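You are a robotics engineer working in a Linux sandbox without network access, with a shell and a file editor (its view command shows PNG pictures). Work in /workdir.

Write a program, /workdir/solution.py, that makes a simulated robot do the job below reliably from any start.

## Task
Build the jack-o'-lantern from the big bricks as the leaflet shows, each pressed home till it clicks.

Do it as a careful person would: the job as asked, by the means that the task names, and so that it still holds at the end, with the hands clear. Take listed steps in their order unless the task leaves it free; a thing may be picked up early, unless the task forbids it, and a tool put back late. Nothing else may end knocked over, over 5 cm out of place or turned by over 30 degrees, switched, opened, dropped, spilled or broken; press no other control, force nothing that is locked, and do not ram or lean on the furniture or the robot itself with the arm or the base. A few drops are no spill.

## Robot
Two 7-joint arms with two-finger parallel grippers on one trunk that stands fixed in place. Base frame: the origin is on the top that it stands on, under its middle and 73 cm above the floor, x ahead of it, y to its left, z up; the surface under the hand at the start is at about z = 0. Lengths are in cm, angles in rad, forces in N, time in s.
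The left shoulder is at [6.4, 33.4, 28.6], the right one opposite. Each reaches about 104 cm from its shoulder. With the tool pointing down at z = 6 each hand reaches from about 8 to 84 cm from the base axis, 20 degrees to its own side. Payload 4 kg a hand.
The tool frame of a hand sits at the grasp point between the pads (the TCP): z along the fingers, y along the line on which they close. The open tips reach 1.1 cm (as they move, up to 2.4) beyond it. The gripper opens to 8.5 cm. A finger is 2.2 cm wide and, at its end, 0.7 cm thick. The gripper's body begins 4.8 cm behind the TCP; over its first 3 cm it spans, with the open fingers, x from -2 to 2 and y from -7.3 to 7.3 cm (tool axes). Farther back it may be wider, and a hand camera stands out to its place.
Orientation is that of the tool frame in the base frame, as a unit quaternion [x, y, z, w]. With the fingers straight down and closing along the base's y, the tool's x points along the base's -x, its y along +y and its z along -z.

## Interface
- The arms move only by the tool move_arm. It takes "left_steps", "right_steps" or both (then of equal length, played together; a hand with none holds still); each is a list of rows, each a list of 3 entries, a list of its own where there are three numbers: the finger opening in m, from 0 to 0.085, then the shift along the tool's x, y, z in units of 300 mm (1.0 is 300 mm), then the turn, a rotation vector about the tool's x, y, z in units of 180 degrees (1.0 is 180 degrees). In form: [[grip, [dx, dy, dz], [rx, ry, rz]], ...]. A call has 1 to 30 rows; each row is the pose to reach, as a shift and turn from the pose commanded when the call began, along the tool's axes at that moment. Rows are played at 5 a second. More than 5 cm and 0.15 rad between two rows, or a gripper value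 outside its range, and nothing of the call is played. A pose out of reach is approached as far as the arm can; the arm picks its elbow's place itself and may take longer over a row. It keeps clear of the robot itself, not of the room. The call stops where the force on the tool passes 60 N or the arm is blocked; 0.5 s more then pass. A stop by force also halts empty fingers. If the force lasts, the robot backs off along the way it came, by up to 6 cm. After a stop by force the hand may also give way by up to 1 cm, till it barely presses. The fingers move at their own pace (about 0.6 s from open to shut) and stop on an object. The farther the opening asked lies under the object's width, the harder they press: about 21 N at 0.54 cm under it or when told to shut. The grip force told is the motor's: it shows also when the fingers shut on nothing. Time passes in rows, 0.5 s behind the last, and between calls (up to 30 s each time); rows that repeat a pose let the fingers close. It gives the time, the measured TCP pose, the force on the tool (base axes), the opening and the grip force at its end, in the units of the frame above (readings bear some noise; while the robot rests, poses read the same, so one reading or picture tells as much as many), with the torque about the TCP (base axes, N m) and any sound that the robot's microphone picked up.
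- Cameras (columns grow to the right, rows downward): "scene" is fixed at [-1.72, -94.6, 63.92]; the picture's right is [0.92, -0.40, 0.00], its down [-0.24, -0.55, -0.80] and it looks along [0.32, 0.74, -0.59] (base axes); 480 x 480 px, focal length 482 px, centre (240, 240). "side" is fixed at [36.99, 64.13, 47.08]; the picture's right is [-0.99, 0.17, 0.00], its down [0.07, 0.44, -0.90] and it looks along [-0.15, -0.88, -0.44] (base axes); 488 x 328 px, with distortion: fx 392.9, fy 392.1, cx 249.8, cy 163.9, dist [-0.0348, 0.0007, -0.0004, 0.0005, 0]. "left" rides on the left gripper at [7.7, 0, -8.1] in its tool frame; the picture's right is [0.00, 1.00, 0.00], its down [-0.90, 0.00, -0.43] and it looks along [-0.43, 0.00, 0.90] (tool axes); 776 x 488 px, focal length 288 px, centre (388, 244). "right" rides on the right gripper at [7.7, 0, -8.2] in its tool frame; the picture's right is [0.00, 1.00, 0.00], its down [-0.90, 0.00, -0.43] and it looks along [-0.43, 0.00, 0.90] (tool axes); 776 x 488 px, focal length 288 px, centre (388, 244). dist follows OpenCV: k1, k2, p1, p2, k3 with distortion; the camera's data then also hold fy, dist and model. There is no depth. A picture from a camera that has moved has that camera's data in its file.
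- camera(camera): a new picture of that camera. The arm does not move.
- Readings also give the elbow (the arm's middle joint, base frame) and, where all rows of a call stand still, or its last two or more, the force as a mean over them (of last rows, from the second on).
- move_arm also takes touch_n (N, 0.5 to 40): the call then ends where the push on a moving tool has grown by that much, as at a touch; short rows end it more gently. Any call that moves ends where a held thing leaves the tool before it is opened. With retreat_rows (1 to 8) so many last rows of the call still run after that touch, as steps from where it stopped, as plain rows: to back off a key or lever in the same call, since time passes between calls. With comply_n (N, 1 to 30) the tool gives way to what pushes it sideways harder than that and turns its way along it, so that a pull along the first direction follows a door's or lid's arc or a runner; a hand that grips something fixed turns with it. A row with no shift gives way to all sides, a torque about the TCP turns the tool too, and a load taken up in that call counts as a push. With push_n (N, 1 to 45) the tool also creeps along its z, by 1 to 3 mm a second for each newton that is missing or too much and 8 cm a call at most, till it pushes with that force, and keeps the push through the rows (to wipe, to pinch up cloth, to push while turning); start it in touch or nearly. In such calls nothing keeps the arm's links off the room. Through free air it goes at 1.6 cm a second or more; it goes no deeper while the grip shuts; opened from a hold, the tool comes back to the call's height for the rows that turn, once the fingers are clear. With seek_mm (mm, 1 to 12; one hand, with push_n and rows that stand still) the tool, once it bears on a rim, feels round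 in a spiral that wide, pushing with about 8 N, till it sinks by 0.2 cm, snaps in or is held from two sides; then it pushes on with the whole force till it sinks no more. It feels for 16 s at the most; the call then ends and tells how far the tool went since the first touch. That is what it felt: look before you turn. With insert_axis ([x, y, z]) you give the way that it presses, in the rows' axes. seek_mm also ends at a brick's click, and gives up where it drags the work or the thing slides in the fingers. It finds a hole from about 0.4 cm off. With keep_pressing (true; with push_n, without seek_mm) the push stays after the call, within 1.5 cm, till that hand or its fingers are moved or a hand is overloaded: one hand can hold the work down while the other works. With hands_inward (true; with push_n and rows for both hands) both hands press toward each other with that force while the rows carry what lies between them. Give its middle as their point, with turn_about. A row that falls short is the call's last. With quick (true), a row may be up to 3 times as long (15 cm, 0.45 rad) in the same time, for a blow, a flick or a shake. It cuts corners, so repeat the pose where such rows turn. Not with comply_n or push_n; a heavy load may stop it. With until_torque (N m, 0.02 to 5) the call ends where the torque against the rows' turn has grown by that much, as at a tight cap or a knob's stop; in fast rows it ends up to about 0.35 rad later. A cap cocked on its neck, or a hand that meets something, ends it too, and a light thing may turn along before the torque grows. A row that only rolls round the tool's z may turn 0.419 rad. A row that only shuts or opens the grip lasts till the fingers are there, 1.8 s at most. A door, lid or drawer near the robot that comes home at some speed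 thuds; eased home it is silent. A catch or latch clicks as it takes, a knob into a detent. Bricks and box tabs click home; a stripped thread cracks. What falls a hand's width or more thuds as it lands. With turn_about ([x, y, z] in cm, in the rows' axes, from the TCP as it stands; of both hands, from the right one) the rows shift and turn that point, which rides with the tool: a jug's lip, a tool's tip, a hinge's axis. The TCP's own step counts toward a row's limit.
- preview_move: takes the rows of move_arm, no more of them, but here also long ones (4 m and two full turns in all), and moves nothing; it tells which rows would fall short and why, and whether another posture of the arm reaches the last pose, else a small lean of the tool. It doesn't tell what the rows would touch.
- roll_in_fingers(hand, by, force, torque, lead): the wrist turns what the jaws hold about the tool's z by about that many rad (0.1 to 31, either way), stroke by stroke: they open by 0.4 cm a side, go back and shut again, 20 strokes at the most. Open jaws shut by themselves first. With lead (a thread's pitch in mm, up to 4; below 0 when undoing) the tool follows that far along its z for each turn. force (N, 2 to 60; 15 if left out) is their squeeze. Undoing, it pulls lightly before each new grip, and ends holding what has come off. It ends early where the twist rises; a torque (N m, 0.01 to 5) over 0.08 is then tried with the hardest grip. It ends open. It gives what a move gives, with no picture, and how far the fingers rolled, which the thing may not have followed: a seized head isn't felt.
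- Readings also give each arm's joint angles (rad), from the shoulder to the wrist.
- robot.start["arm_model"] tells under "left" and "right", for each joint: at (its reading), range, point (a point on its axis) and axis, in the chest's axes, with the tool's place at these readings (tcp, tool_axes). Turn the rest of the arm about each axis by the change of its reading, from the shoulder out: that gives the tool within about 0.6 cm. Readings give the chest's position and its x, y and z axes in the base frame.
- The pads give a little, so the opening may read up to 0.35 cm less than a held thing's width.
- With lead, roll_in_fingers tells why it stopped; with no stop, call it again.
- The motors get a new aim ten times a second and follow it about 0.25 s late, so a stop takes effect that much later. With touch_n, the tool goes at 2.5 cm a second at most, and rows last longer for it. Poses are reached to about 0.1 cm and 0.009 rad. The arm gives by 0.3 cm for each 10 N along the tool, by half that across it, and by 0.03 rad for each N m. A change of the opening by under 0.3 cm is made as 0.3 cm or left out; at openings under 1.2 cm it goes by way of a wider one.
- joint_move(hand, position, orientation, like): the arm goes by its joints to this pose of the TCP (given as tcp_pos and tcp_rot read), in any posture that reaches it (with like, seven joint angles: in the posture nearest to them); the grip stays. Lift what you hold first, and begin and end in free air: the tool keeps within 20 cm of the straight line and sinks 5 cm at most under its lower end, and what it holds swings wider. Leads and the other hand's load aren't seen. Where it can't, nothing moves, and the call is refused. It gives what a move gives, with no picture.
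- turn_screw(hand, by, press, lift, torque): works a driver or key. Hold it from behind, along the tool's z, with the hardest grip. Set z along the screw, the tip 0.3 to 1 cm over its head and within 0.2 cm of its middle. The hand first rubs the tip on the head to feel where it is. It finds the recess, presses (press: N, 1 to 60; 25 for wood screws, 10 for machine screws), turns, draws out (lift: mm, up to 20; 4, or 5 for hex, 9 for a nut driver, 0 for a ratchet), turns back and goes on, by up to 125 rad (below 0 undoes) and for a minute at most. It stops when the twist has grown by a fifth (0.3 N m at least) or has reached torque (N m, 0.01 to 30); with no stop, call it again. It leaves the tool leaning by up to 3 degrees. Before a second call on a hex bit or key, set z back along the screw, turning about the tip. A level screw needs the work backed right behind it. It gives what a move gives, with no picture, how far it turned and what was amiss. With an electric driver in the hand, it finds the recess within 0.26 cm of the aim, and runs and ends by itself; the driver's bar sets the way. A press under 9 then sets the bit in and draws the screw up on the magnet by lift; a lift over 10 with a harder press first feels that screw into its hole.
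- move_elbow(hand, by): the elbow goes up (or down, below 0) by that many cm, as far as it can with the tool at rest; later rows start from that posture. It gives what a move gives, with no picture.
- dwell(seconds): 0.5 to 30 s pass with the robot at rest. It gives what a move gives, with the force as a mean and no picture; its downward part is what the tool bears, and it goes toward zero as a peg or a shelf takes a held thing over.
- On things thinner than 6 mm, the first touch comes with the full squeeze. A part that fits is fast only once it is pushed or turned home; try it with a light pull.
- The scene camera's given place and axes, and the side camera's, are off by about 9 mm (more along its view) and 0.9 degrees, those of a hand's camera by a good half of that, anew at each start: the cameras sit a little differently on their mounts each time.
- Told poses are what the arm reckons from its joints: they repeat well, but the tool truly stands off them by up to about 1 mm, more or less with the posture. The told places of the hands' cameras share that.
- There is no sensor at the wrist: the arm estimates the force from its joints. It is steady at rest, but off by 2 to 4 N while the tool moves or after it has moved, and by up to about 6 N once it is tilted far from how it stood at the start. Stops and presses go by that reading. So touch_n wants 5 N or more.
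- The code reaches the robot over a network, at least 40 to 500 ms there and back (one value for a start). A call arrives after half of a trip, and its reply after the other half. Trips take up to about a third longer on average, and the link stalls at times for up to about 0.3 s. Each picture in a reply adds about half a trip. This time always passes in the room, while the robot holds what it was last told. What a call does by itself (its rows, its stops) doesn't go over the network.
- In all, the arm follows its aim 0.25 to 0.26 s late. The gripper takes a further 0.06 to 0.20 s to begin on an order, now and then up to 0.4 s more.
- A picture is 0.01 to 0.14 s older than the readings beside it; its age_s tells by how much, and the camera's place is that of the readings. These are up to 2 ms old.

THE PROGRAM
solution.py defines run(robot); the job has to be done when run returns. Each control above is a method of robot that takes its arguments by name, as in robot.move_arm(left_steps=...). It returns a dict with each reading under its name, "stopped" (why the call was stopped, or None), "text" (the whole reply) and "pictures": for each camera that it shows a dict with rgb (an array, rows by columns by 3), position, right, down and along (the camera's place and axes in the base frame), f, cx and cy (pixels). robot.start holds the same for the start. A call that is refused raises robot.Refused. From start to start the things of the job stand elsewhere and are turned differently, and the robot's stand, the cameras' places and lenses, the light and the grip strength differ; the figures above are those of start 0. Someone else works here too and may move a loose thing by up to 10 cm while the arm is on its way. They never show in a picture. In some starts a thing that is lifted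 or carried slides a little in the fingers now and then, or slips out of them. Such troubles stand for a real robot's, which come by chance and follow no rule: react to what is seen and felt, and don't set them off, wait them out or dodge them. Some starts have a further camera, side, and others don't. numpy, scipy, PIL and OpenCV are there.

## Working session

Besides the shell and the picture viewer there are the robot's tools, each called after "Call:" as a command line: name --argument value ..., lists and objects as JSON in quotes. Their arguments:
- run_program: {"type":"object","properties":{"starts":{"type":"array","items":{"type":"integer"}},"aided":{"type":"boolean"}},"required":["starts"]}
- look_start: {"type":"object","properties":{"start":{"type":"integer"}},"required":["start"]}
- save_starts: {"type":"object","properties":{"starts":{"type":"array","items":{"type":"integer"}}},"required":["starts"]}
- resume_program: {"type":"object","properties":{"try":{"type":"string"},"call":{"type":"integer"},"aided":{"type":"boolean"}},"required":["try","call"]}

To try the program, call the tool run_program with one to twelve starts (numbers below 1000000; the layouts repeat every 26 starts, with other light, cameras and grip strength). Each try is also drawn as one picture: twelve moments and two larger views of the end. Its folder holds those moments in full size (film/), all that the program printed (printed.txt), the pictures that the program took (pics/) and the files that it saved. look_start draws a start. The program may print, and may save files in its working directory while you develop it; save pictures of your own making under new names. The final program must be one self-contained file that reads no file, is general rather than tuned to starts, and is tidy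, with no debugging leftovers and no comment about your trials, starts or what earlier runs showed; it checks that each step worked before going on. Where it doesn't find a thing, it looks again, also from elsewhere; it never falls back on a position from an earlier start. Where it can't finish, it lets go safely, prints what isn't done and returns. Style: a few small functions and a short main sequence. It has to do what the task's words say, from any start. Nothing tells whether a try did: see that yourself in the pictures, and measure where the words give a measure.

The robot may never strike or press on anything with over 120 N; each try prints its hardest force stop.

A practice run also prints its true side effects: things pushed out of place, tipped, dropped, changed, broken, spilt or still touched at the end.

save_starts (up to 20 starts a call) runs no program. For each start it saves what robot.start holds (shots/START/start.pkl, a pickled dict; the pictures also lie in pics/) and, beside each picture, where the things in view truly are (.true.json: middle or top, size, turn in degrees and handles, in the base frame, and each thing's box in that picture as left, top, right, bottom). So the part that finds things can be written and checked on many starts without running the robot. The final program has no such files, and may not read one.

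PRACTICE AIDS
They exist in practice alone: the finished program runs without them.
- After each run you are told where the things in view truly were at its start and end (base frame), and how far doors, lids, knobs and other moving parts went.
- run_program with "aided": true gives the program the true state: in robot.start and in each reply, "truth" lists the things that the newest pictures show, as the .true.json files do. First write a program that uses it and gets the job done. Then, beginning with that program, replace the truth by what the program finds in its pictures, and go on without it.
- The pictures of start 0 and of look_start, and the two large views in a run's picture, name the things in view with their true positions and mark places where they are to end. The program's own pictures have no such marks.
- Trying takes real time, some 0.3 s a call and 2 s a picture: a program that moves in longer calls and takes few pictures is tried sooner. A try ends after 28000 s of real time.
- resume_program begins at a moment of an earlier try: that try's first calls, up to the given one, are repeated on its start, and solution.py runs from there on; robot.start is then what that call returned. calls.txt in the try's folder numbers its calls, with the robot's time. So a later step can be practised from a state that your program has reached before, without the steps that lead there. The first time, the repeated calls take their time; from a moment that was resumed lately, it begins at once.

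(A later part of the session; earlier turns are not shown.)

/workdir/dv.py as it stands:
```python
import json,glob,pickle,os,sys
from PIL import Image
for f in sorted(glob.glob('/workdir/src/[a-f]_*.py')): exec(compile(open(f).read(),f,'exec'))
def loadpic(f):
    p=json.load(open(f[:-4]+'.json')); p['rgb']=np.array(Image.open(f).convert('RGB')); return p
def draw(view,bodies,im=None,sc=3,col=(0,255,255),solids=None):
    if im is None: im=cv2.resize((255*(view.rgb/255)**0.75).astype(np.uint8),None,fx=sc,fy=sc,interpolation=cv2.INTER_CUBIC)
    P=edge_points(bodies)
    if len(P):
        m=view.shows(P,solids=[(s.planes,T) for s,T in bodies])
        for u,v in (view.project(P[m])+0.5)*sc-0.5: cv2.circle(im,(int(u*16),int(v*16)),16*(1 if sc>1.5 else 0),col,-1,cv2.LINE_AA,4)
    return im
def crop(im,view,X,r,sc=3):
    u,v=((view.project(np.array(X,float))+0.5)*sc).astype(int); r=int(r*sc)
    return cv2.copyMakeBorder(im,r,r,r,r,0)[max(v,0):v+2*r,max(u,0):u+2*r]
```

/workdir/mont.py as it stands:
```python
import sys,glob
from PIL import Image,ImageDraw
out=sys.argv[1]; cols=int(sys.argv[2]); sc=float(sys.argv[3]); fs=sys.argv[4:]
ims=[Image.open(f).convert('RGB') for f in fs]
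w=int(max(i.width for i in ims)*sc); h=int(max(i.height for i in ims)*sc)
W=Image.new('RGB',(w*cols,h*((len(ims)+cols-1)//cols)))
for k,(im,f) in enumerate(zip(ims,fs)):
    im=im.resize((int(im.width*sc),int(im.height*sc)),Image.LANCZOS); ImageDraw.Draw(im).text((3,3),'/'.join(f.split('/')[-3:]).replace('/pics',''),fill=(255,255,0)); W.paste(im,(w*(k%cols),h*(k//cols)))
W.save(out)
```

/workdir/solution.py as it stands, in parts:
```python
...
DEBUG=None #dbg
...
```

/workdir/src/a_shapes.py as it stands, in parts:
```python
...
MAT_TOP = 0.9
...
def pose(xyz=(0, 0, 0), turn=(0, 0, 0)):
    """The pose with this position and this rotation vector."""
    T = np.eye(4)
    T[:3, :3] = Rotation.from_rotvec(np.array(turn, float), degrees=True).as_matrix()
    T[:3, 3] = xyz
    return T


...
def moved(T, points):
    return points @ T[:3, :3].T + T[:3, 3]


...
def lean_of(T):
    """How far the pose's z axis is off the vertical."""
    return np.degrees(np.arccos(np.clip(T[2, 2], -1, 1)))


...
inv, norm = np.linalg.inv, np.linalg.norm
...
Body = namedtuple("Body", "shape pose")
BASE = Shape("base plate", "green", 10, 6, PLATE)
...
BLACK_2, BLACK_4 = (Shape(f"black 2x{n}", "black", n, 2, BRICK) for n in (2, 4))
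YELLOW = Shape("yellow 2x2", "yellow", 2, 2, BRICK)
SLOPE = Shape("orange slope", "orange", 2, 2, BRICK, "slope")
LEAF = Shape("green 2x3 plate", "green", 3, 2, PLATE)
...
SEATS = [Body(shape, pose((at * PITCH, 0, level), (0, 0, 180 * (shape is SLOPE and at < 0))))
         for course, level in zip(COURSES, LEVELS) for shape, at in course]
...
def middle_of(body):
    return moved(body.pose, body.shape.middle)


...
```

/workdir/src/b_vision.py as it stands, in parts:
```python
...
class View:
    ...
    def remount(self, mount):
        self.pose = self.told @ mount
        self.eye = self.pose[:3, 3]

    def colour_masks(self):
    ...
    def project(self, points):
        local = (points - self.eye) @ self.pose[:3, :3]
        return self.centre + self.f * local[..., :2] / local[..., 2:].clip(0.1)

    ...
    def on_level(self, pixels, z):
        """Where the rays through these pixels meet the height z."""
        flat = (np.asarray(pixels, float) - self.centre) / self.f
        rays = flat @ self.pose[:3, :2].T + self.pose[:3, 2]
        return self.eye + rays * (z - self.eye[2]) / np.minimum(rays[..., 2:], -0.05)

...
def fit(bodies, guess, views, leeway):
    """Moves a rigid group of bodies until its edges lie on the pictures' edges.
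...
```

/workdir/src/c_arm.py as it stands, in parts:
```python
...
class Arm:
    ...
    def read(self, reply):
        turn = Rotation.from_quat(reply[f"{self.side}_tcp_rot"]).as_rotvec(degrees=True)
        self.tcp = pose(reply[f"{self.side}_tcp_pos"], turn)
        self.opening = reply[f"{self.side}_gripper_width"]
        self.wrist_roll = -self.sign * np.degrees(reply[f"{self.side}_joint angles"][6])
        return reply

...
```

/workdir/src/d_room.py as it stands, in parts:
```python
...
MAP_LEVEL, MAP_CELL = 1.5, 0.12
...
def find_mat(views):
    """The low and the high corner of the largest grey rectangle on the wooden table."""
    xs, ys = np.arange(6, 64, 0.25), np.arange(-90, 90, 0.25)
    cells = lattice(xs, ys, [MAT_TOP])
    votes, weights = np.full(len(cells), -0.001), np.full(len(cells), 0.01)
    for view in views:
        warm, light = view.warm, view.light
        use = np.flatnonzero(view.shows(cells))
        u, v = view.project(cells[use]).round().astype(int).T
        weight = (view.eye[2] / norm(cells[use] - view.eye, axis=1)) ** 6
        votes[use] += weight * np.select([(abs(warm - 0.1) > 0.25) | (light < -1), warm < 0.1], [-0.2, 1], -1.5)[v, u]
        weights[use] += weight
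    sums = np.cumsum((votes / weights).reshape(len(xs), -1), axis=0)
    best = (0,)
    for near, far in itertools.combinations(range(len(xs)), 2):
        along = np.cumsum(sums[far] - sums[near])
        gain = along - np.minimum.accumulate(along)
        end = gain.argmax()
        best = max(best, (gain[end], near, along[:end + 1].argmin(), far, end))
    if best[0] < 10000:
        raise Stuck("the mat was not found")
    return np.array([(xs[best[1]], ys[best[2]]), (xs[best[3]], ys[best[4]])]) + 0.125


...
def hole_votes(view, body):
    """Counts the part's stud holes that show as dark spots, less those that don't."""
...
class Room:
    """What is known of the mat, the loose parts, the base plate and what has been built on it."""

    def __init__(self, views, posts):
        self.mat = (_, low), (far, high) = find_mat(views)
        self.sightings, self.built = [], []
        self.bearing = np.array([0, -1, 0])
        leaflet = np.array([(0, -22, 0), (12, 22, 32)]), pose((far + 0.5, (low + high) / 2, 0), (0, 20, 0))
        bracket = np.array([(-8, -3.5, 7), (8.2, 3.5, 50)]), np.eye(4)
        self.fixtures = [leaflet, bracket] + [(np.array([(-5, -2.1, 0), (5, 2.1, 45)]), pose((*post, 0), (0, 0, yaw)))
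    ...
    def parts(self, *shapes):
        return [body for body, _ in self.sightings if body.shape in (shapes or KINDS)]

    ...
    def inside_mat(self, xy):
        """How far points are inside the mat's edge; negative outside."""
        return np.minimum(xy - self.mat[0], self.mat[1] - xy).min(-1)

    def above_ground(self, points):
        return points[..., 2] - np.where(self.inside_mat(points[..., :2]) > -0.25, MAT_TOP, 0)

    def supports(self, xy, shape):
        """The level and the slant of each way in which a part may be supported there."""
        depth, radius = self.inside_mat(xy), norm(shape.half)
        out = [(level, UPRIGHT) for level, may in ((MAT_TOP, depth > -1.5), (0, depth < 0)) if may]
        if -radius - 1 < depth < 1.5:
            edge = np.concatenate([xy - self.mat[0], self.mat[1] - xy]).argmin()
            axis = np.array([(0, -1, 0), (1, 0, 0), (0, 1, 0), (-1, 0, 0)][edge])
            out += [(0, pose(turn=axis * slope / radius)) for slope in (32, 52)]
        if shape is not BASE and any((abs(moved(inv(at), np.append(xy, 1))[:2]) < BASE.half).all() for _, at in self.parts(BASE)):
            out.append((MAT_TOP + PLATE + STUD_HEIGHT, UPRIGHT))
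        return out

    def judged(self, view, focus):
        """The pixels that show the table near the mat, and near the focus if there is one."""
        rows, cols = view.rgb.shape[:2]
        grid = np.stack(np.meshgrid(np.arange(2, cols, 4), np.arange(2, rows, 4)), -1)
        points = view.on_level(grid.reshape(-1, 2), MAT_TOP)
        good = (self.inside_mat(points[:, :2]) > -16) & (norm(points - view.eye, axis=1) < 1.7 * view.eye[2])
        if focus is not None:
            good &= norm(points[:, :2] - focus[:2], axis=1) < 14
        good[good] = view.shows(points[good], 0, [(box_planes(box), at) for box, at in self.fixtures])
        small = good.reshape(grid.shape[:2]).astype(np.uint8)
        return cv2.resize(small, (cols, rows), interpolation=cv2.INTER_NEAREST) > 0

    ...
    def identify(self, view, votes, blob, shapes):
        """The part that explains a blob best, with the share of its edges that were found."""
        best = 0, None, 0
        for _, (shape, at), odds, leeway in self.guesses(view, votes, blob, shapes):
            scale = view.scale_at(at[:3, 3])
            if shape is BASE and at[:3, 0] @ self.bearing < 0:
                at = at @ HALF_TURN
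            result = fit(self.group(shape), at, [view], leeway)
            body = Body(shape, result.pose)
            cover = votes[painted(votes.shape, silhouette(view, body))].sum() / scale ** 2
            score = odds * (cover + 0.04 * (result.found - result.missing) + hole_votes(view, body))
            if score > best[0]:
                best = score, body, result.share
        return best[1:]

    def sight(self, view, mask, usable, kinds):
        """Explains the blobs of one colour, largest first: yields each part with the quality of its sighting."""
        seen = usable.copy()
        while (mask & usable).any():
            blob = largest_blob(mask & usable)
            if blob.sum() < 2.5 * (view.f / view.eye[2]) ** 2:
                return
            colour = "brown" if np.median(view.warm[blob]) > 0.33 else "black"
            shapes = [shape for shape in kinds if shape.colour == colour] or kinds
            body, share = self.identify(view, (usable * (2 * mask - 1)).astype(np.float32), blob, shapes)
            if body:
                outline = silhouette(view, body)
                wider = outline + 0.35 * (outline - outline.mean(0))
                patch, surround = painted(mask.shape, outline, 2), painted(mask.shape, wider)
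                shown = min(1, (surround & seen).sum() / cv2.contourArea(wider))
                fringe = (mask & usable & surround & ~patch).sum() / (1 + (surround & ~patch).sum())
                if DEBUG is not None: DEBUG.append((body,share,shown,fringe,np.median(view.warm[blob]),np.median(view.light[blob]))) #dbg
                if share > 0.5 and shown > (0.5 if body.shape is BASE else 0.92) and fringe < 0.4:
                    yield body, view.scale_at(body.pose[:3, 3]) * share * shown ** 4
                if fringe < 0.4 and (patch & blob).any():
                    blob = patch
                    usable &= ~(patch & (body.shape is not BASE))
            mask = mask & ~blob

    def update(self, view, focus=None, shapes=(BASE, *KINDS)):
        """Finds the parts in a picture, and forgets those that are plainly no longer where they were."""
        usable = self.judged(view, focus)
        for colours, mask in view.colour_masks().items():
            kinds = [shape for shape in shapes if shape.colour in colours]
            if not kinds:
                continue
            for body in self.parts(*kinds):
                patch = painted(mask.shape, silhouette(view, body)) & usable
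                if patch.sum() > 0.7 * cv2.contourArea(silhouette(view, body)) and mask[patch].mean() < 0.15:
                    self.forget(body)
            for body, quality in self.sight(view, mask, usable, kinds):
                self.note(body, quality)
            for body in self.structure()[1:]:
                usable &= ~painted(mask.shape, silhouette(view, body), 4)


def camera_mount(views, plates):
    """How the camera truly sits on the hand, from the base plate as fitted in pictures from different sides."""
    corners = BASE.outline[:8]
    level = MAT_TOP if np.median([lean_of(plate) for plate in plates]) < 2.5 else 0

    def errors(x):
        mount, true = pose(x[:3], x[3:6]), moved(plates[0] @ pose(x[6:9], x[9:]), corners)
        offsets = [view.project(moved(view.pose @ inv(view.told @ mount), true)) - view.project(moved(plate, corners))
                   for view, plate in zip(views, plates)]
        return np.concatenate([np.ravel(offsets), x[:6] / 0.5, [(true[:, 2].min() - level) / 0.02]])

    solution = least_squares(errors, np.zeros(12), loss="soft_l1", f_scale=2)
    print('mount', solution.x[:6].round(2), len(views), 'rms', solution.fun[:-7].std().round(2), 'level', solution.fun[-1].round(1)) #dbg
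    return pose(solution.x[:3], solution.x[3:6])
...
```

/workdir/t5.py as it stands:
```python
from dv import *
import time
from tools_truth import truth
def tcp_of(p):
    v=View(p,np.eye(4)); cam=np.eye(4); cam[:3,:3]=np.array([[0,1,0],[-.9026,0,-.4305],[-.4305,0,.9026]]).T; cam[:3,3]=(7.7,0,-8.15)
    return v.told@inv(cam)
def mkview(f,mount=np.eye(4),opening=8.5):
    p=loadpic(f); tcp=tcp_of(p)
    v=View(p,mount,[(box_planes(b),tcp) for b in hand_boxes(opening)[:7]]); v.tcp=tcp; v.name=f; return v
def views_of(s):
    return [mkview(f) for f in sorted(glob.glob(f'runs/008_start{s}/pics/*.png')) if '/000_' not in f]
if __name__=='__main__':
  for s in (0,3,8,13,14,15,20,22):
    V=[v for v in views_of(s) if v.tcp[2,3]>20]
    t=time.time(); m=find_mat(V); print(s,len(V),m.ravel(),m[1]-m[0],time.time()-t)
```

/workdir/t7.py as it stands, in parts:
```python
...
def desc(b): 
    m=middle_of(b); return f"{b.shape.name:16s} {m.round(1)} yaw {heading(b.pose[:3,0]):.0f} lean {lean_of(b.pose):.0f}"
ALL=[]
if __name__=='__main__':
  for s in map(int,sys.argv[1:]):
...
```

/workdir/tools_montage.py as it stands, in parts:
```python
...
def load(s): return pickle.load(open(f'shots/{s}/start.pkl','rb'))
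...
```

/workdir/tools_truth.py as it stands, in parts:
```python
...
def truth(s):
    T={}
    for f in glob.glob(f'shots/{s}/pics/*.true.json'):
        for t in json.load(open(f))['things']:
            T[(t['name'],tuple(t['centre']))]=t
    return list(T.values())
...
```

View /workdir/tmp/a.png

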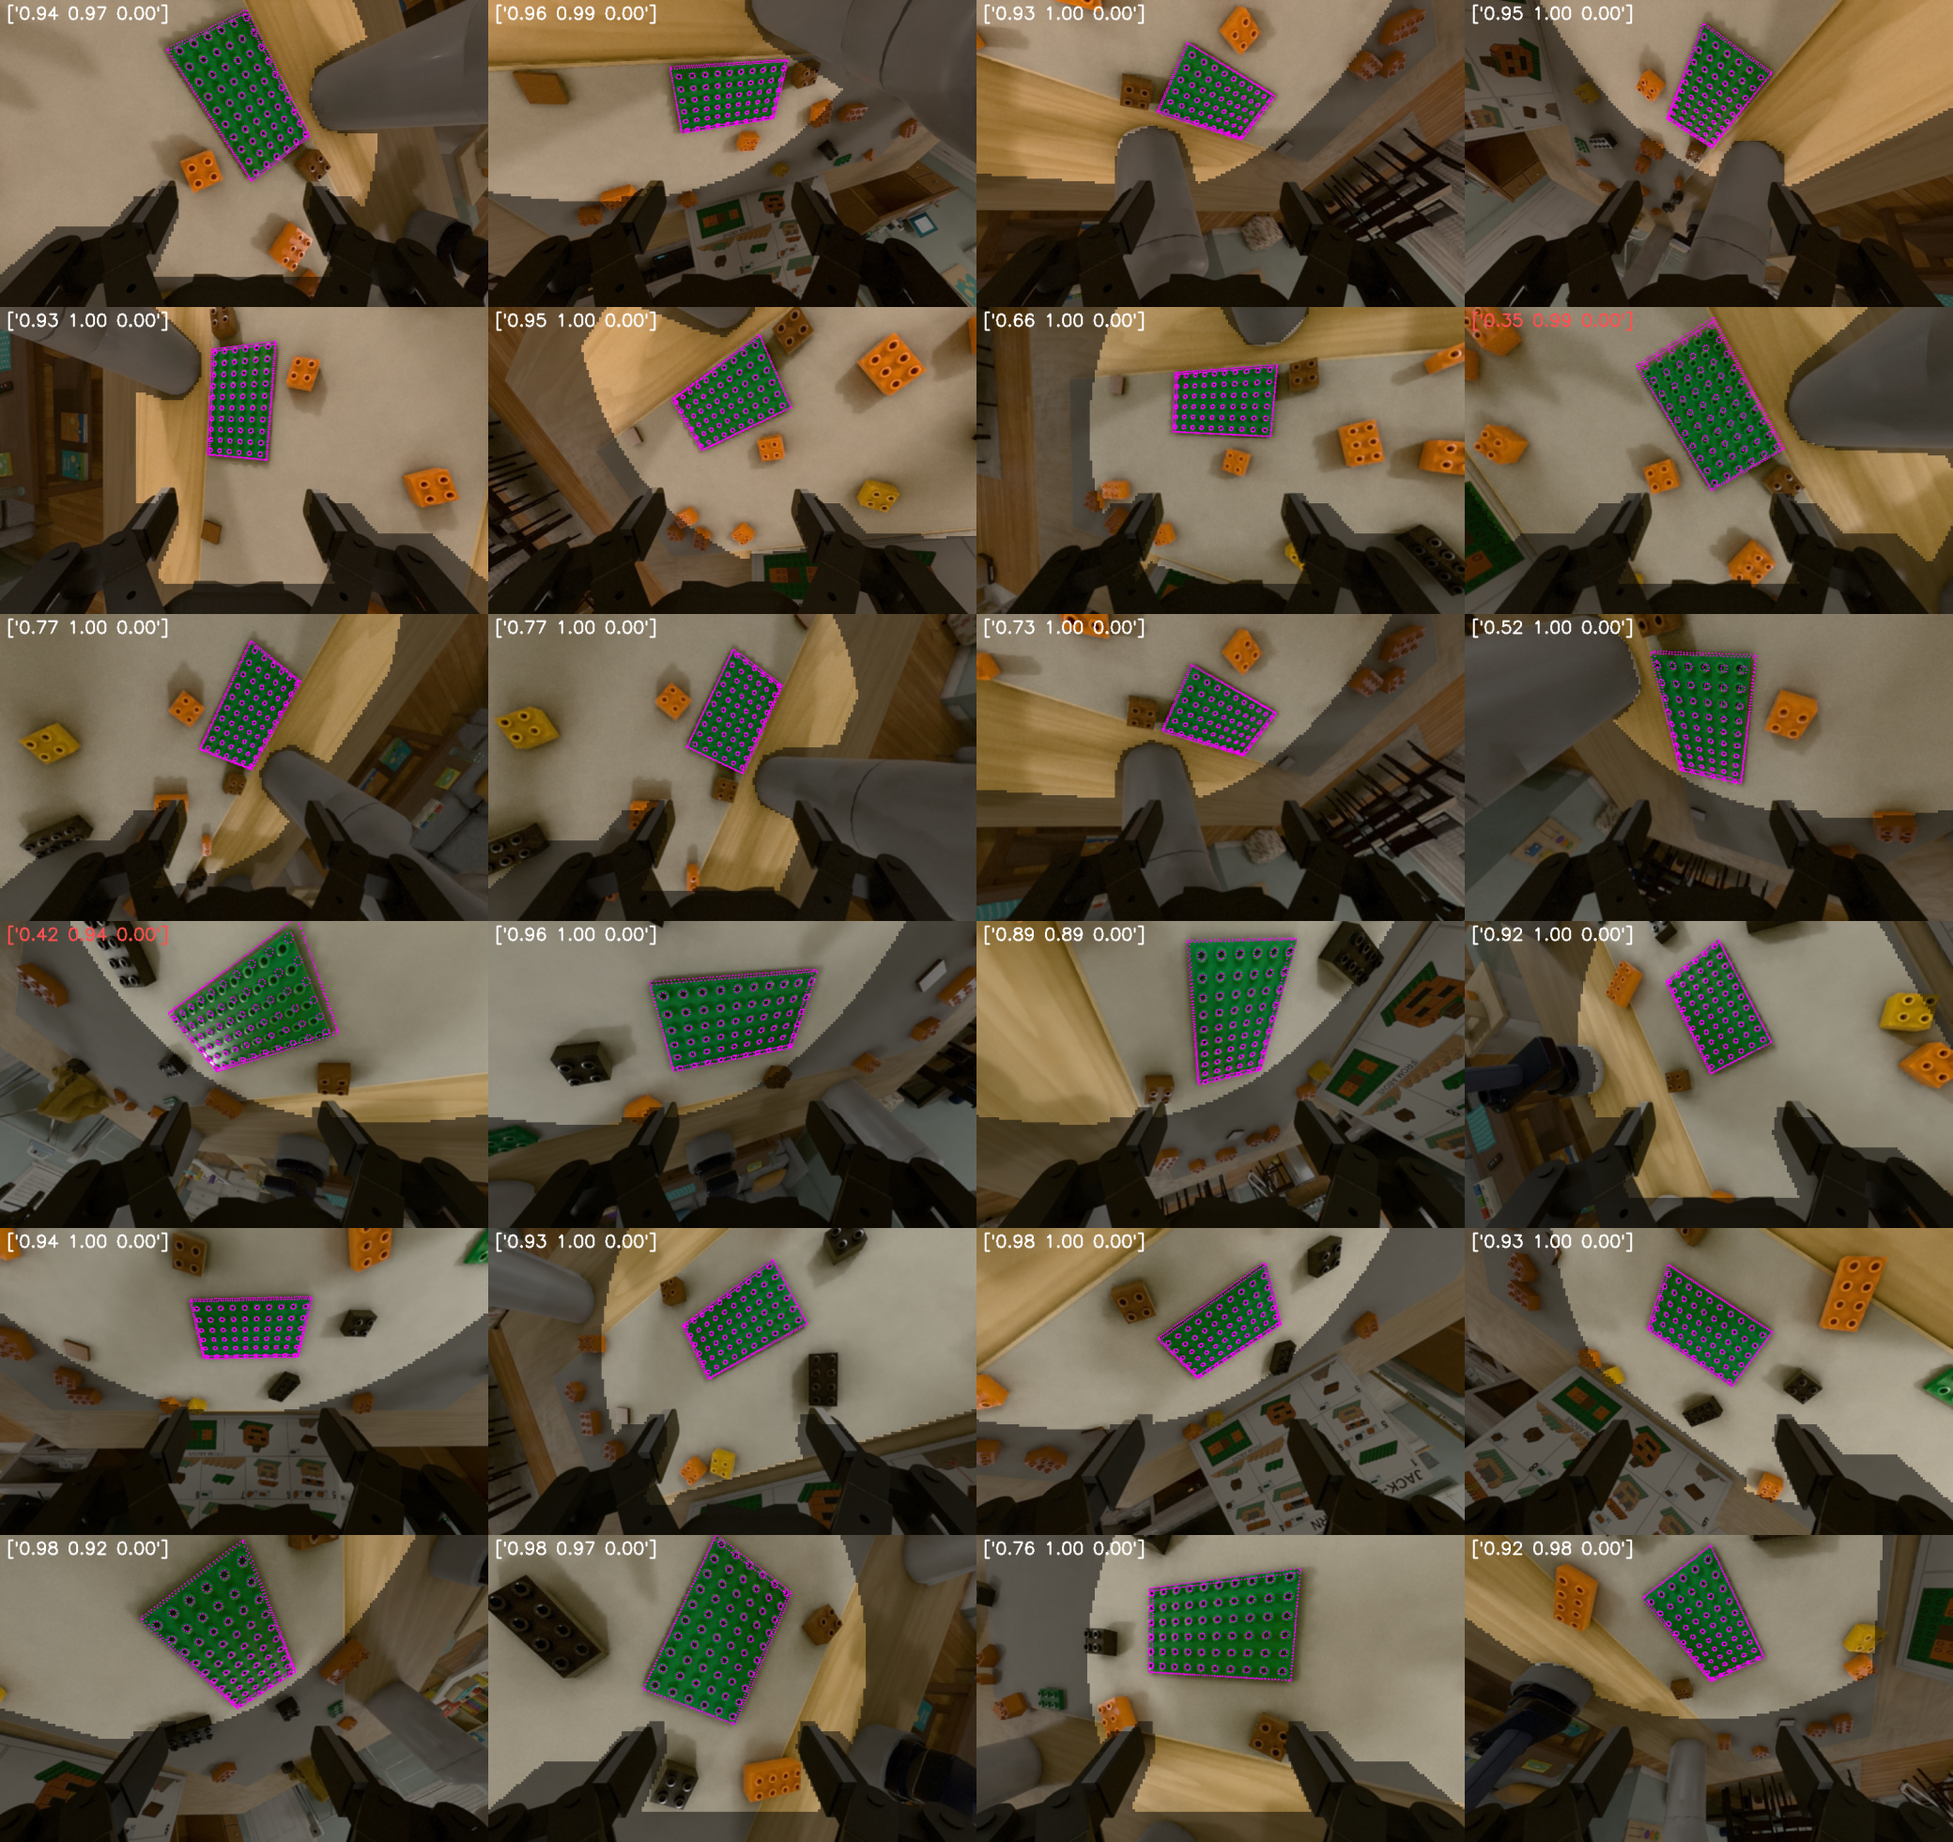

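```bash
cd /workdir && cat > t9.py <<'E'
import dv
from t7 import *
for s in sys.argv[1:]:
    fs=[f for f in sorted(glob.glob(f'runs/009_start{s}/pics/*.png')) if '/000_' not in f]
    V=[mkview(f) for f in fs[:20]]; room=Room(V[:8],posts); o=[]
    for v in V[8:]:
        dv.DEBUG=[]; got=list(room.sight(v,v.colour_masks()['green',],room.judged(v,None),[BASE]))
        b=dv.DEBUG[0]; r=fit([Body(BASE,np.eye(4))],b[0].pose,[v],(1,1,.5,3,3,5)); r2=fit([Body(BASE,np.eye(4))],r.pose,[v],(1,1,.5,3,3,5))
        o.append(f'{b[1]:.2f}>{r.share:.2f}>{r2.share:.2f}')
    print(s,*o)
E
python t9.py 3 22 0 13
```

```text
3 0.94>0.94>0.94 0.96>0.95>0.95 0.93>0.93>0.93 0.95>0.95>0.94 0.93>0.93>0.93 0.95>0.95>0.95 0.66>0.74>0.75 0.35>0.40>0.72 0.77>0.76>0.76 0.77>0.76>0.76 0.73>0.73>0.73 0.52>0.41>0.43
22 0.42>0.38>0.40 0.96>0.96>0.95 0.89>0.89>0.89 0.92>0.91>0.92 0.94>0.94>0.94 0.93>0.92>0.93 0.98>0.98>0.98 0.93>0.93>0.93 0.98>0.98>0.98 0.98>0.98>0.98 0.76>0.98>0.98 0.92>0.92>0.92
0 0.96>0.96>0.96 0.93>0.93>0.93 0.51>0.51>0.51 0.90>0.90>0.90 0.93>0.93>0.93 0.94>0.94>0.94 0.86>0.85>0.86 0.88>0.87>0.88 0.87>0.86>0.86 0.90>0.89>0.90 0.93>0.92>0.92 0.87>0.87>0.87
13 0.76>0.76>0.75 0.63>0.63>0.62 0.71>0.71>0.71 0.70>0.69>0.70 0.71>0.72>0.72 0.71>0.71>0.71 0.94>0.94>0.94 0.95>0.95>0.95 0.99>0.99>0.99 0.50>0.92>0.92 0.95>0.96>0.96 0.91>0.90>0.90
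```

```bash
cd /workdir && python - <<'E'
s=open('/workdir/src/d_room.py').read()
a=s.index('def camera_mount')
s=s[:a]+'''def camera_mount(room, views):
    """How the camera truly sits on the hand, from pictures of the base plate that were taken from different sides."""
    sights = [(view, plate.pose) for view in views
              for plate, _ in room.sight(view, view.colour_masks()["green",], room.judged(view, None), [BASE])]
    if len(sights) < 3:
        return None
    corners = BASE.outline[:8]
    level = MAT_TOP if np.median([lean_of(plate) for _, plate in sights]) < 2.5 else 0

    def errors(x):
        mount, true = pose(x[:3], x[3:6]), moved(sights[0][1] @ pose(x[6:9], x[9:]), corners)
        offsets = [view.project(moved(view.pose @ inv(view.told @ mount), true)) - view.project(moved(plate, corners))
                   for view, plate in sights]
        return np.concatenate([np.ravel(offsets), x[:6] / 0.5, [(true[:, 2].min() - level) / 0.02]])

    solution = least_squares(errors, np.zeros(12), loss="soft_l1")
    print('mount', solution.x[:6].round(2), len(sights), 'rms', solution.fun[:-7].std().round(2), 'level', solution.fun[-1].round(1)) #dbg
    return pose(solution.x[:3], solution.x[3:6])
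DEBUG=None #dbg
'''
open('/workdir/src/d_room.py','w').write(s)
E
cat > t10.py <<'E'
import dv
from t7 import *
from collections import Counter
def setup(d,n=8,m=6):
    fs=[f for f in sorted(glob.glob(f'{d}/pics/*.png')) if '/000_' not in f]
    V=[mkview(f) for f in fs[:n+2*m]]; room=Room(V[:n],posts); M={}
    for v in V[:n]: room.update(v,shapes=[BASE])
    for side in('left','right'):
        for _ in range(2):
            M[side]=camera_mount(room,[v for v in V[n:] if side in v.name])
            for v in V:
                if side in v.name: v.remount(M[side])
    return fs,V,M
def report(b,T):
    t=min(T,key=lambda t:norm(np.array(t['centre'][:2])-middle_of(b)[:2]))
    c=moved(b.pose,np.array([0,0,(b.shape.height+.45)/2])); e=c-np.array(t['centre'])
    return t,e
NAME={'orange 2x1':'orange one-by-two brick','orange 2x2':'orange two-by-two brick','orange 2x3':'orange two-by-three brick','orange 2x4':'orange two-by-four brick','black 2x2':'black two-by-two brick','black 2x4':'black two-by-four brick','yellow 2x2':'yellow two-by-two brick','orange slope':'orange two-by-two sloped brick','base plate':'green base plate'}
if __name__=='__main__':
  for s in map(int,sys.argv[1:]):
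    d=f'runs/009_start{s}'; fs,V,M=setup(d); T=truth(s)
    room=Room(V[:8],posts); t0=time.time()
    for v in V[:8]: room.update(v)
    have, want = Counter(b.shape.name for b in room.parts()), Counter(b.shape.name for b in SEATS)
    print('==',s,room.mat.ravel(),'extra', dict(have - want), 'missing', dict(want - have),round(time.time()-t0))
    def check(b,tag):
        t,e=report(b,T)
        if norm(e[:2])<2 and (NAME.get(b.shape.name)!=t['name'] or norm(e)>0.3 or abs(lean_of(b.pose)-t['tilt'])>4): print(tag,desc(b),'|',t['name'],e.round(2),t['yaw'],t['tilt'])
        return norm(e) if norm(e[:2])<2 else np.nan
    E=[check(b,'survey') for b,q in room.sightings]; print('survey err',np.nanmedian(E).round(2))
    looks=pickle.load(open(glob.glob(d+'/**/looks.pkl',recursive=True)[0],'rb')); E=[]
    for f,(side,tcp,op,name,P) in zip(fs[20:],looks):
        v=mkview(f,M[side],op); r2=Room.__new__(Room); r2.__dict__=dict(room.__dict__); r2.sightings=[x for x in room.sightings if x.body.shape is BASE]
        dv.DEBUG=[]; r2.update(v,P[:3,3])
        near=[b for b in r2.parts() if norm(middle_of(b)[:2]-P[:2,3])<2]
        if not near: print('not found',f,name,[(x[0].shape.name,*np.round(x[1:4],2)) for x in dv.DEBUG if norm(x[0].pose[:2,3]-P[:2,3])<3])
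        for b in r2.parts(): e=check(b,f[-14:]+(' T' if any(b is n for n in near) else '')); E.append(e)
    print('close err',np.nanpercentile(E,[50,90]).round(2))
    pickle.dump((M,room.mat,[(b.shape.name,b.pose,q) for b,q in room.sightings]),open(f'tmp/room{s}.pkl','wb'))
E
(python t10.py 0 3 > tmp/o1.txt 2>&1 &  python t10.py 13 22 > tmp/o2.txt 2>&1; wait); cat tmp/o1.txt tmp/o2.txt | sed 's/np.float64//g' | grep -v '^$'
```

```text
mount [ 0.55 -0.21 -0.53  0.54 -0.6  -0.04] 6 rms 0.33 level -0.3
mount [ 0.56 -0.21 -0.53  0.54 -0.64  0.  ] 6 rms 0.33 level -0.2
mount [-0.81  0.61 -0.07  0.56  0.81  0.25] 6 rms 1.66 level -1.0
mount [-0.28  0.49 -0.26  0.3  -0.19  0.05] 6 rms 0.31 level 0.4
== 0 [ 18.375 -69.125  51.875  22.125] extra {} missing {} 15
survey orange 2x1       [17.8 -1.2  1. ] yaw 136 lean 0 | orange one-by-two brick [-0.42  0.39 -0.91] 46.0 0
survey err 0.14
close err [0.09 0.16]
mount [-0.28 -0.09 -1.44 -0.29  0.08  0.22] 5 rms 1.08 level -0.4
mount [-0.16  0.01 -1.53 -0.16 -0.01 -0.21] 6 rms 0.35 level -0.4
mount [ 0.15  0.45 -0.53  0.27  0.2  -0.3 ] 6 rms 0.21 level -0.2
mount [ 0.15  0.46 -0.53  0.29  0.19 -0.31] 6 rms 0.22 level -0.2
== 3 [ 13.375 -74.125  46.875  17.125] extra {} missing {} 12
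survey black 2x2        [11.7 -4.6  1.2] yaw 91 lean 21 | black two-by-two brick [-0.16  0.27 -0.28] -179.0 23
survey black 2x2        [11.9  4.1  1.4] yaw 40 lean 17 | black two-by-two brick [-0.08  0.3  -0.2 ] -140.0 17
survey err 0.12
s/075_left.png black 2x2        [ 34.6 -13.6   1.8] yaw 47 lean 0 | black two-by-four brick [-0.9  -1.07 -0.03] -134.0 0
s/077_left.png black 2x2        [11.8  3.9  1.4] yaw 40 lean 16 | black two-by-two brick [-0.2   0.14 -0.18] -140.0 17
close err [0.1  0.31]
mount [ 0.51  0.74 -0.27  0.29  0.26  0.23] 6 rms 1.57 level -0.2
mount [ 0.62  0.6  -0.37 -0.05  0.08  0.07] 6 rms 0.33 level 0.2
mount [-0.07  0.13 -0.35 -0.   -0.04 -0.02] 6 rms 0.38 level -0.0
mount [-0.08  0.13 -0.35 -0.01 -0.04 -0.03] 6 rms 0.38 level 0.0
== 13 [ 13.375 -44.125  46.875  47.125] extra {} missing {} 12
survey orange 2x1       [11.8 43.   1.4] yaw 99 lean 21 | orange one-by-two brick [-0.24 -0.38 -0.13] 10.0 23
survey orange 2x1       [11.  12.4  1.4] yaw -168 lean 120 | orange one-by-two brick [ 0.15 -0.23  0.45] -73.0 90
survey base plate       [24.  -1.4  0.9] yaw -78 lean 1 | green base plate [-0.18  0.14 -0.32] 102.0 0
survey err 0.12
close err [0.15 0.19]
mount [ 0.34  0.12  0.93  0.14 -0.18  0.17] 6 rms 0.36 level 0.0
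mount [ 0.32  0.12  0.93  0.14 -0.05  0.02] 6 rms 0.31 level 0.1
mount [-0.63  0.5  -0.41 -0.22 -0.07  0.06] 5 rms 0.26 level 0.2
mount [-0.68  0.46 -0.4  -0.27 -0.02  0.25] 6 rms 0.29 level 0.1
== 22 [ 16.875 -50.125  49.875  41.375] extra {'yellow 2x2': 1, 'green 2x3 plate': 1} missing {} 18
survey orange slope     [16.5 31.9  1. ] yaw -52 lean 0 | orange two-by-two sloped brick [-0.56 -0.02 -0.91] -52.0 0
survey orange 2x3       [ 16.6 -32.    1. ] yaw 62 lean 0 | orange two-by-three brick [-0.56  0.02 -0.9 ] -118.0 0
survey err 0.14
close err [0.1  0.16]
```

```bash
cd /workdir && cat > t11.py <<'E'
from t10 import *
M,mat,S=pickle.load(open('tmp/room22.pkl','rb'))
for n,P,q in S:
    if 'yellow' in n or 'green' in n: print(n,P[:3,3].round(1),lean_of(P),q)
E
python t11.py; python mont.py tmp/a.png 2 1 runs/009_start3/pics/075_left.png runs/009_start3/pics/077_left.png $(ls runs/009_start13/pics/*_left.png | sed -n '4,5p')
```

```text
yellow 2x2 [37.4 53.7  2.4] 179.91859422553625 6.3107483611396065
green 2x3 plate [ 27.4 -11.1   2. ] 179.98337068547042 3.7684031721123343
green 2x3 plate [ 31.6 -10.6   0.9] 0.015925235824651635 4.827485453047258
yellow 2x2 [ 47.1 -15.8   0.9] 0.031972127034115685 7.585893626603646
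```

View /workdir/tmp/a.png

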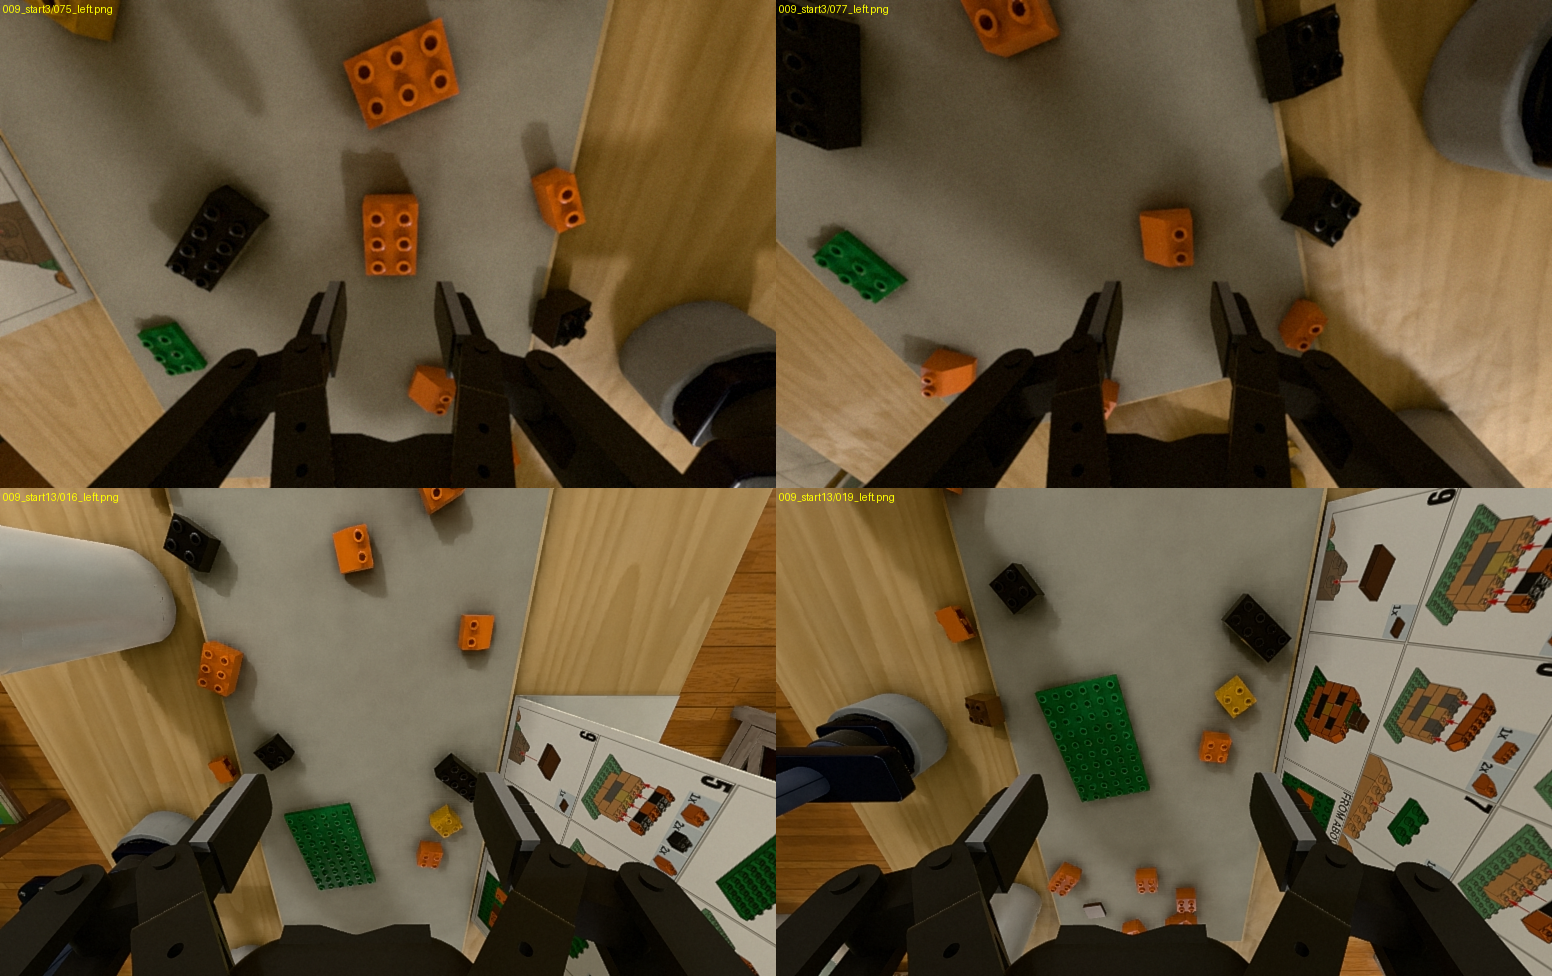

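```bash
cd /workdir && python - <<'E'
s=open('/workdir/src/d_room.py').read()
s=s.replace("(xs[best[3]], ys[best[4]])]) + 0.125","(xs[best[3]], ys[best[4]])]) + [[-0.15], [0.4]]")
s=s.replace('''    def judged(self, view, focus):
        """The pixels that show the table near the mat, and near the focus if there is one."""''','''    def judged(self, view):
        """The pixels that show the table near the mat, from steeply enough above."""''')
s=s.replace('''        if focus is not None:
            good &= norm(points[:, :2] - focus[:2], axis=1) < 14
''','').replace("judged(view, focus)","judged(view)").replace("judged(view, None)","judged(view)")
s=s.replace("def sight(self, view, mask, usable, kinds):","def sight(self, view, mask, usable, kinds, focus=None):").replace("self.sight(view, mask, usable, kinds)","self.sight(view, mask, usable, kinds, focus)")
s=s.replace('''            colour = "brown" if''','''            if focus is not None and norm(view.on_level(np.argwhere(blob)[:, ::-1], MAP_LEVEL) - focus, axis=1).min() > 11:
                mask = mask & ~blob
                continue
            colour = "brown" if''')
s=s.replace('''    def supports(self''','''    def plausible(self, body):
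        """Whether a part could rest like this: not sunk into the mat, not hanging in the air, not part of the plate."""
        outline, middle = moved(body.pose, body.shape.outline), middle_of(body)
        if body.shape is LEAF and self.over_plate(middle[:2]):
            return False
        sunk = np.minimum(self.inside_mat(outline[:, :2]), MAT_TOP - outline[:, 2]).max() > 0.35
        return body.shape is BASE or not sunk and (outline[:, 2].min() < 0.5 or self.inside_mat(middle[:2]) > -0.5)

    def over_plate(self, xy):
        return any((abs(moved(inv(at), np.append(xy, 1))[:2]) < BASE.half).all() for _, at in self.parts(BASE))

    def supports(self''')
s=s.replace("if shape is not BASE and any((abs(moved(inv(at), np.append(xy, 1))[:2]) < BASE.half).all() for _, at in self.parts(BASE)):","if shape is not BASE and self.over_plate(xy):")
s=s.replace("            if score > best[0]:\n                best = score","            if score > best[0] and self.plausible(body):\n                best = score")
s=s.replace("self.inside_mat(points[..., :2]) > -0.25","self.inside_mat(points[..., :2]) > -0.15")
s=s.replace("DEBUG.append((body,share,shown,fringe,np.median(view.warm[blob]),np.median(view.light[blob])))","DEBUG.append((body,share,shown,fringe,np.median(view.warm[blob]),hole_votes(view,body)))")
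open('/workdir/src/d_room.py','w').write(s)
s=open('t10.py').read()
s=s.replace("    for v in V[:8]: room.update(v)\n","""    ST=[]
    def stat(v):
        for x in dv.DEBUG:
            t,e=report(x[0],T)
            if x[2]>0.92 and x[0].shape is not BASE: ST.append((x[0].shape.name,lean_of(x[0].pose)>45,x[1],x[3],x[5],v.name[-14:],middle_of(x[0]).round(1), 'ok' if norm(e)<0.5 and NAME.get(x[0].shape.name)==t['name'] else 'BAD' if norm(e[:2])<2 else '?'))
    for v in V[:8]: dv.DEBUG=[]; room.update(v); stat(v)
""").replace("r2.update(v,P[:3,3])","r2.update(v,P[:3,3]); stat(v)")
s+='''    for x in ST:
        if x[1] or x[2]-x[3]<0.6 or x[-1]=='BAD' or x[4]<0: print('  ',x[0],x[1],*np.round(x[2:5],2),*x[5:])
'''
s=s.replace("room.judged(v,None)","room.judged(v)")
open('t10.py','w').write(s)
E
(python t10.py 0 3 > tmp/o1.txt 2>&1 &  python t10.py 13 22 > tmp/o2.txt 2>&1; wait); cat tmp/o1.txt tmp/o2.txt | sed 's/np.float64//g' | grep -v '^$' | grep -v ^mount
```

```text
== 0 [ 18.1  -69.4   52.15  22.4 ] extra {} missing {} 14
survey err 0.14
close err [0.09 0.16]
   yellow 2x2 True 0.25 0.08 0.0 s/010_left.png [30.4 34.   1.4] ?
   yellow 2x2 True 0.0 0.56 0.0 s/013_left.png [27.5 30.8  1.4] ?
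   yellow 2x2 True 0.07 0.94 0.0 s/015_left.png [30.9 34.2  1.4] ?
   black 2x2 False 0.6 0.0 0.0 s/015_left.png [32.9 -6.7  1.9] ok
   green 2x3 plate True 0.57 0.53 -0.18 s/018_left.png [ 29.1 -23.    2.5] ?
   green 2x3 plate False 0.51 0.55 -0.41 /022_right.png [ 29.2 -29.1   1.2] ?
   orange slope False 0.84 0.0 2.0 /024_right.png [ 21.6 -17.1   1.9] BAD
   orange slope False 0.91 0.0 2.0 /027_right.png [30.3  6.5  1.9] BAD
== 3 [ 13.1  -74.4   47.15  17.4 ] extra {} missing {} 12
survey black 2x2        [11.7 -4.6  1.2] yaw 91 lean 21 | black two-by-two brick [-0.16  0.27 -0.28] -179.0 23
survey black 2x2        [11.9  4.1  1.4] yaw 40 lean 17 | black two-by-two brick [-0.08  0.3  -0.2 ] -140.0 17
survey err 0.12
s/077_left.png black 2x2        [11.8  3.9  1.4] yaw 40 lean 16 | black two-by-two brick [-0.2   0.14 -0.18] -140.0 17
close err [0.12 0.23]
   yellow 2x2 True 0.57 0.32 0.0 s/010_left.png [19.8 30.8  1.4] ?
   yellow 2x2 True 0.27 0.66 0.0 s/013_left.png [27.2 27.1  1.4] ?
   yellow 2x2 False 0.31 0.76 -1.79 s/016_left.png [31.6 29.3  1. ] ?
   orange 2x2 False 0.61 0.0 0.0 s/018_left.png [42.7  7.7  1.9] BAD
   black 2x2 False 0.81 0.0 0.0 s/018_left.png [11.6 -5.4  1.2] BAD
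   green 2x3 plate False 0.5 0.42 -1.4 /022_right.png [ 20.8 -43.9   1.2] ?
   orange slope False 0.49 0.13 -0.91 /025_right.png [ 23.6 -20.8   1.9] BAD
   orange slope False 0.53 0.0 -0.56 /027_right.png [21.6  2.8  1.9] ?
== 13 [ 13.1  -44.4   47.15  47.4 ] extra {} missing {} 11
survey orange 2x1       [11.8 43.   1.4] yaw 99 lean 21 | orange one-by-two brick [-0.24 -0.38 -0.13] 10.0 23
survey orange 2x1       [11.  12.4  1.4] yaw -168 lean 120 | orange one-by-two brick [ 0.15 -0.23  0.45] -73.0 90
survey base plate       [24.  -1.4  0.9] yaw -78 lean 1 | green base plate [-0.18  0.14 -0.32] 102.0 0
survey err 0.12
close err [0.14 0.19]
   yellow 2x2 True 0.45 0.51 0.0 s/011_left.png [32.  60.5  1.4] ?
   yellow 2x2 True 0.0 0.32 0.0 s/011_left.png [20.2 60.7  1.6] ?
   yellow 2x2 True 0.45 0.46 0.0 s/013_left.png [28.  57.3  1.4] ?
   black 2x2 False 0.68 0.12 0.0 s/013_left.png [41.  12.8  1.9] BAD
   orange 2x1 True 0.73 0.0 0.0 s/019_left.png [11.  12.4  1.4] BAD
   orange 2x3 False 0.54 0.05 -1.76 /023_right.png [ 35.1 -36.8   1.9] ok
   orange 2x2 False 0.74 0.0 -0.61 /023_right.png [ 35.7 -30.3   1.9] ok
   orange slope False 0.66 0.02 -0.41 /028_right.png [38.7 -1.3  1.9] BAD
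   green 2x3 plate True 0.28 0.81 -6.0 s/079_left.png [28.7 -0.4  3.6] ?
   orange 2x1 True 0.95 0.0 2.0 /089_right.png [11.  12.6  0.8] ok
   orange 2x1 True 0.58 0.0 0.0 /092_right.png [10.9 12.4  0.8] ok
== 22 [ 16.6  -50.4   50.15  41.65] extra {'yellow 2x2': 1} missing {'green 2x3 plate': 1} 18
survey err 0.12
close err [0.1  0.16]
   yellow 2x2 True 0.02 0.61 0.0 s/011_left.png [27.5 53.3  1.4] ?
   yellow 2x2 True 0.36 0.33 0.0 s/011_left.png [37.4 55.   1.6] ?
   orange 2x1 True 0.73 0.0 0.0 s/013_left.png [15.1 38.4  0.8] ok
   yellow 2x2 True 0.13 0.76 0.0 s/013_left.png [31.3 54.9  1.4] ?
   yellow 2x2 True 0.42 0.2 0.0 s/013_left.png [36.3 55.4  1.4] ?
   yellow 2x2 True 0.55 0.02 0.0 s/013_left.png [37.4 53.7  1.4] ?
   green 2x3 plate False 0.44 0.97 -0.8 s/015_left.png [30.7 -2.7  1.2] ?
   orange 2x1 True 0.66 0.0 0.0 s/015_left.png [15.  38.5  0.8] ok
   orange slope False 0.59 0.01 2.0 /022_right.png [ 16.5 -32.5   1.9] BAD
   brown tile False 0.53 0.0 0.0 /024_right.png [ 19.3 -11.    1.2] ?
   green 2x3 plate True 0.43 0.62 1.7 s/083_left.png [34.8 -7.3  3.6] ?
```

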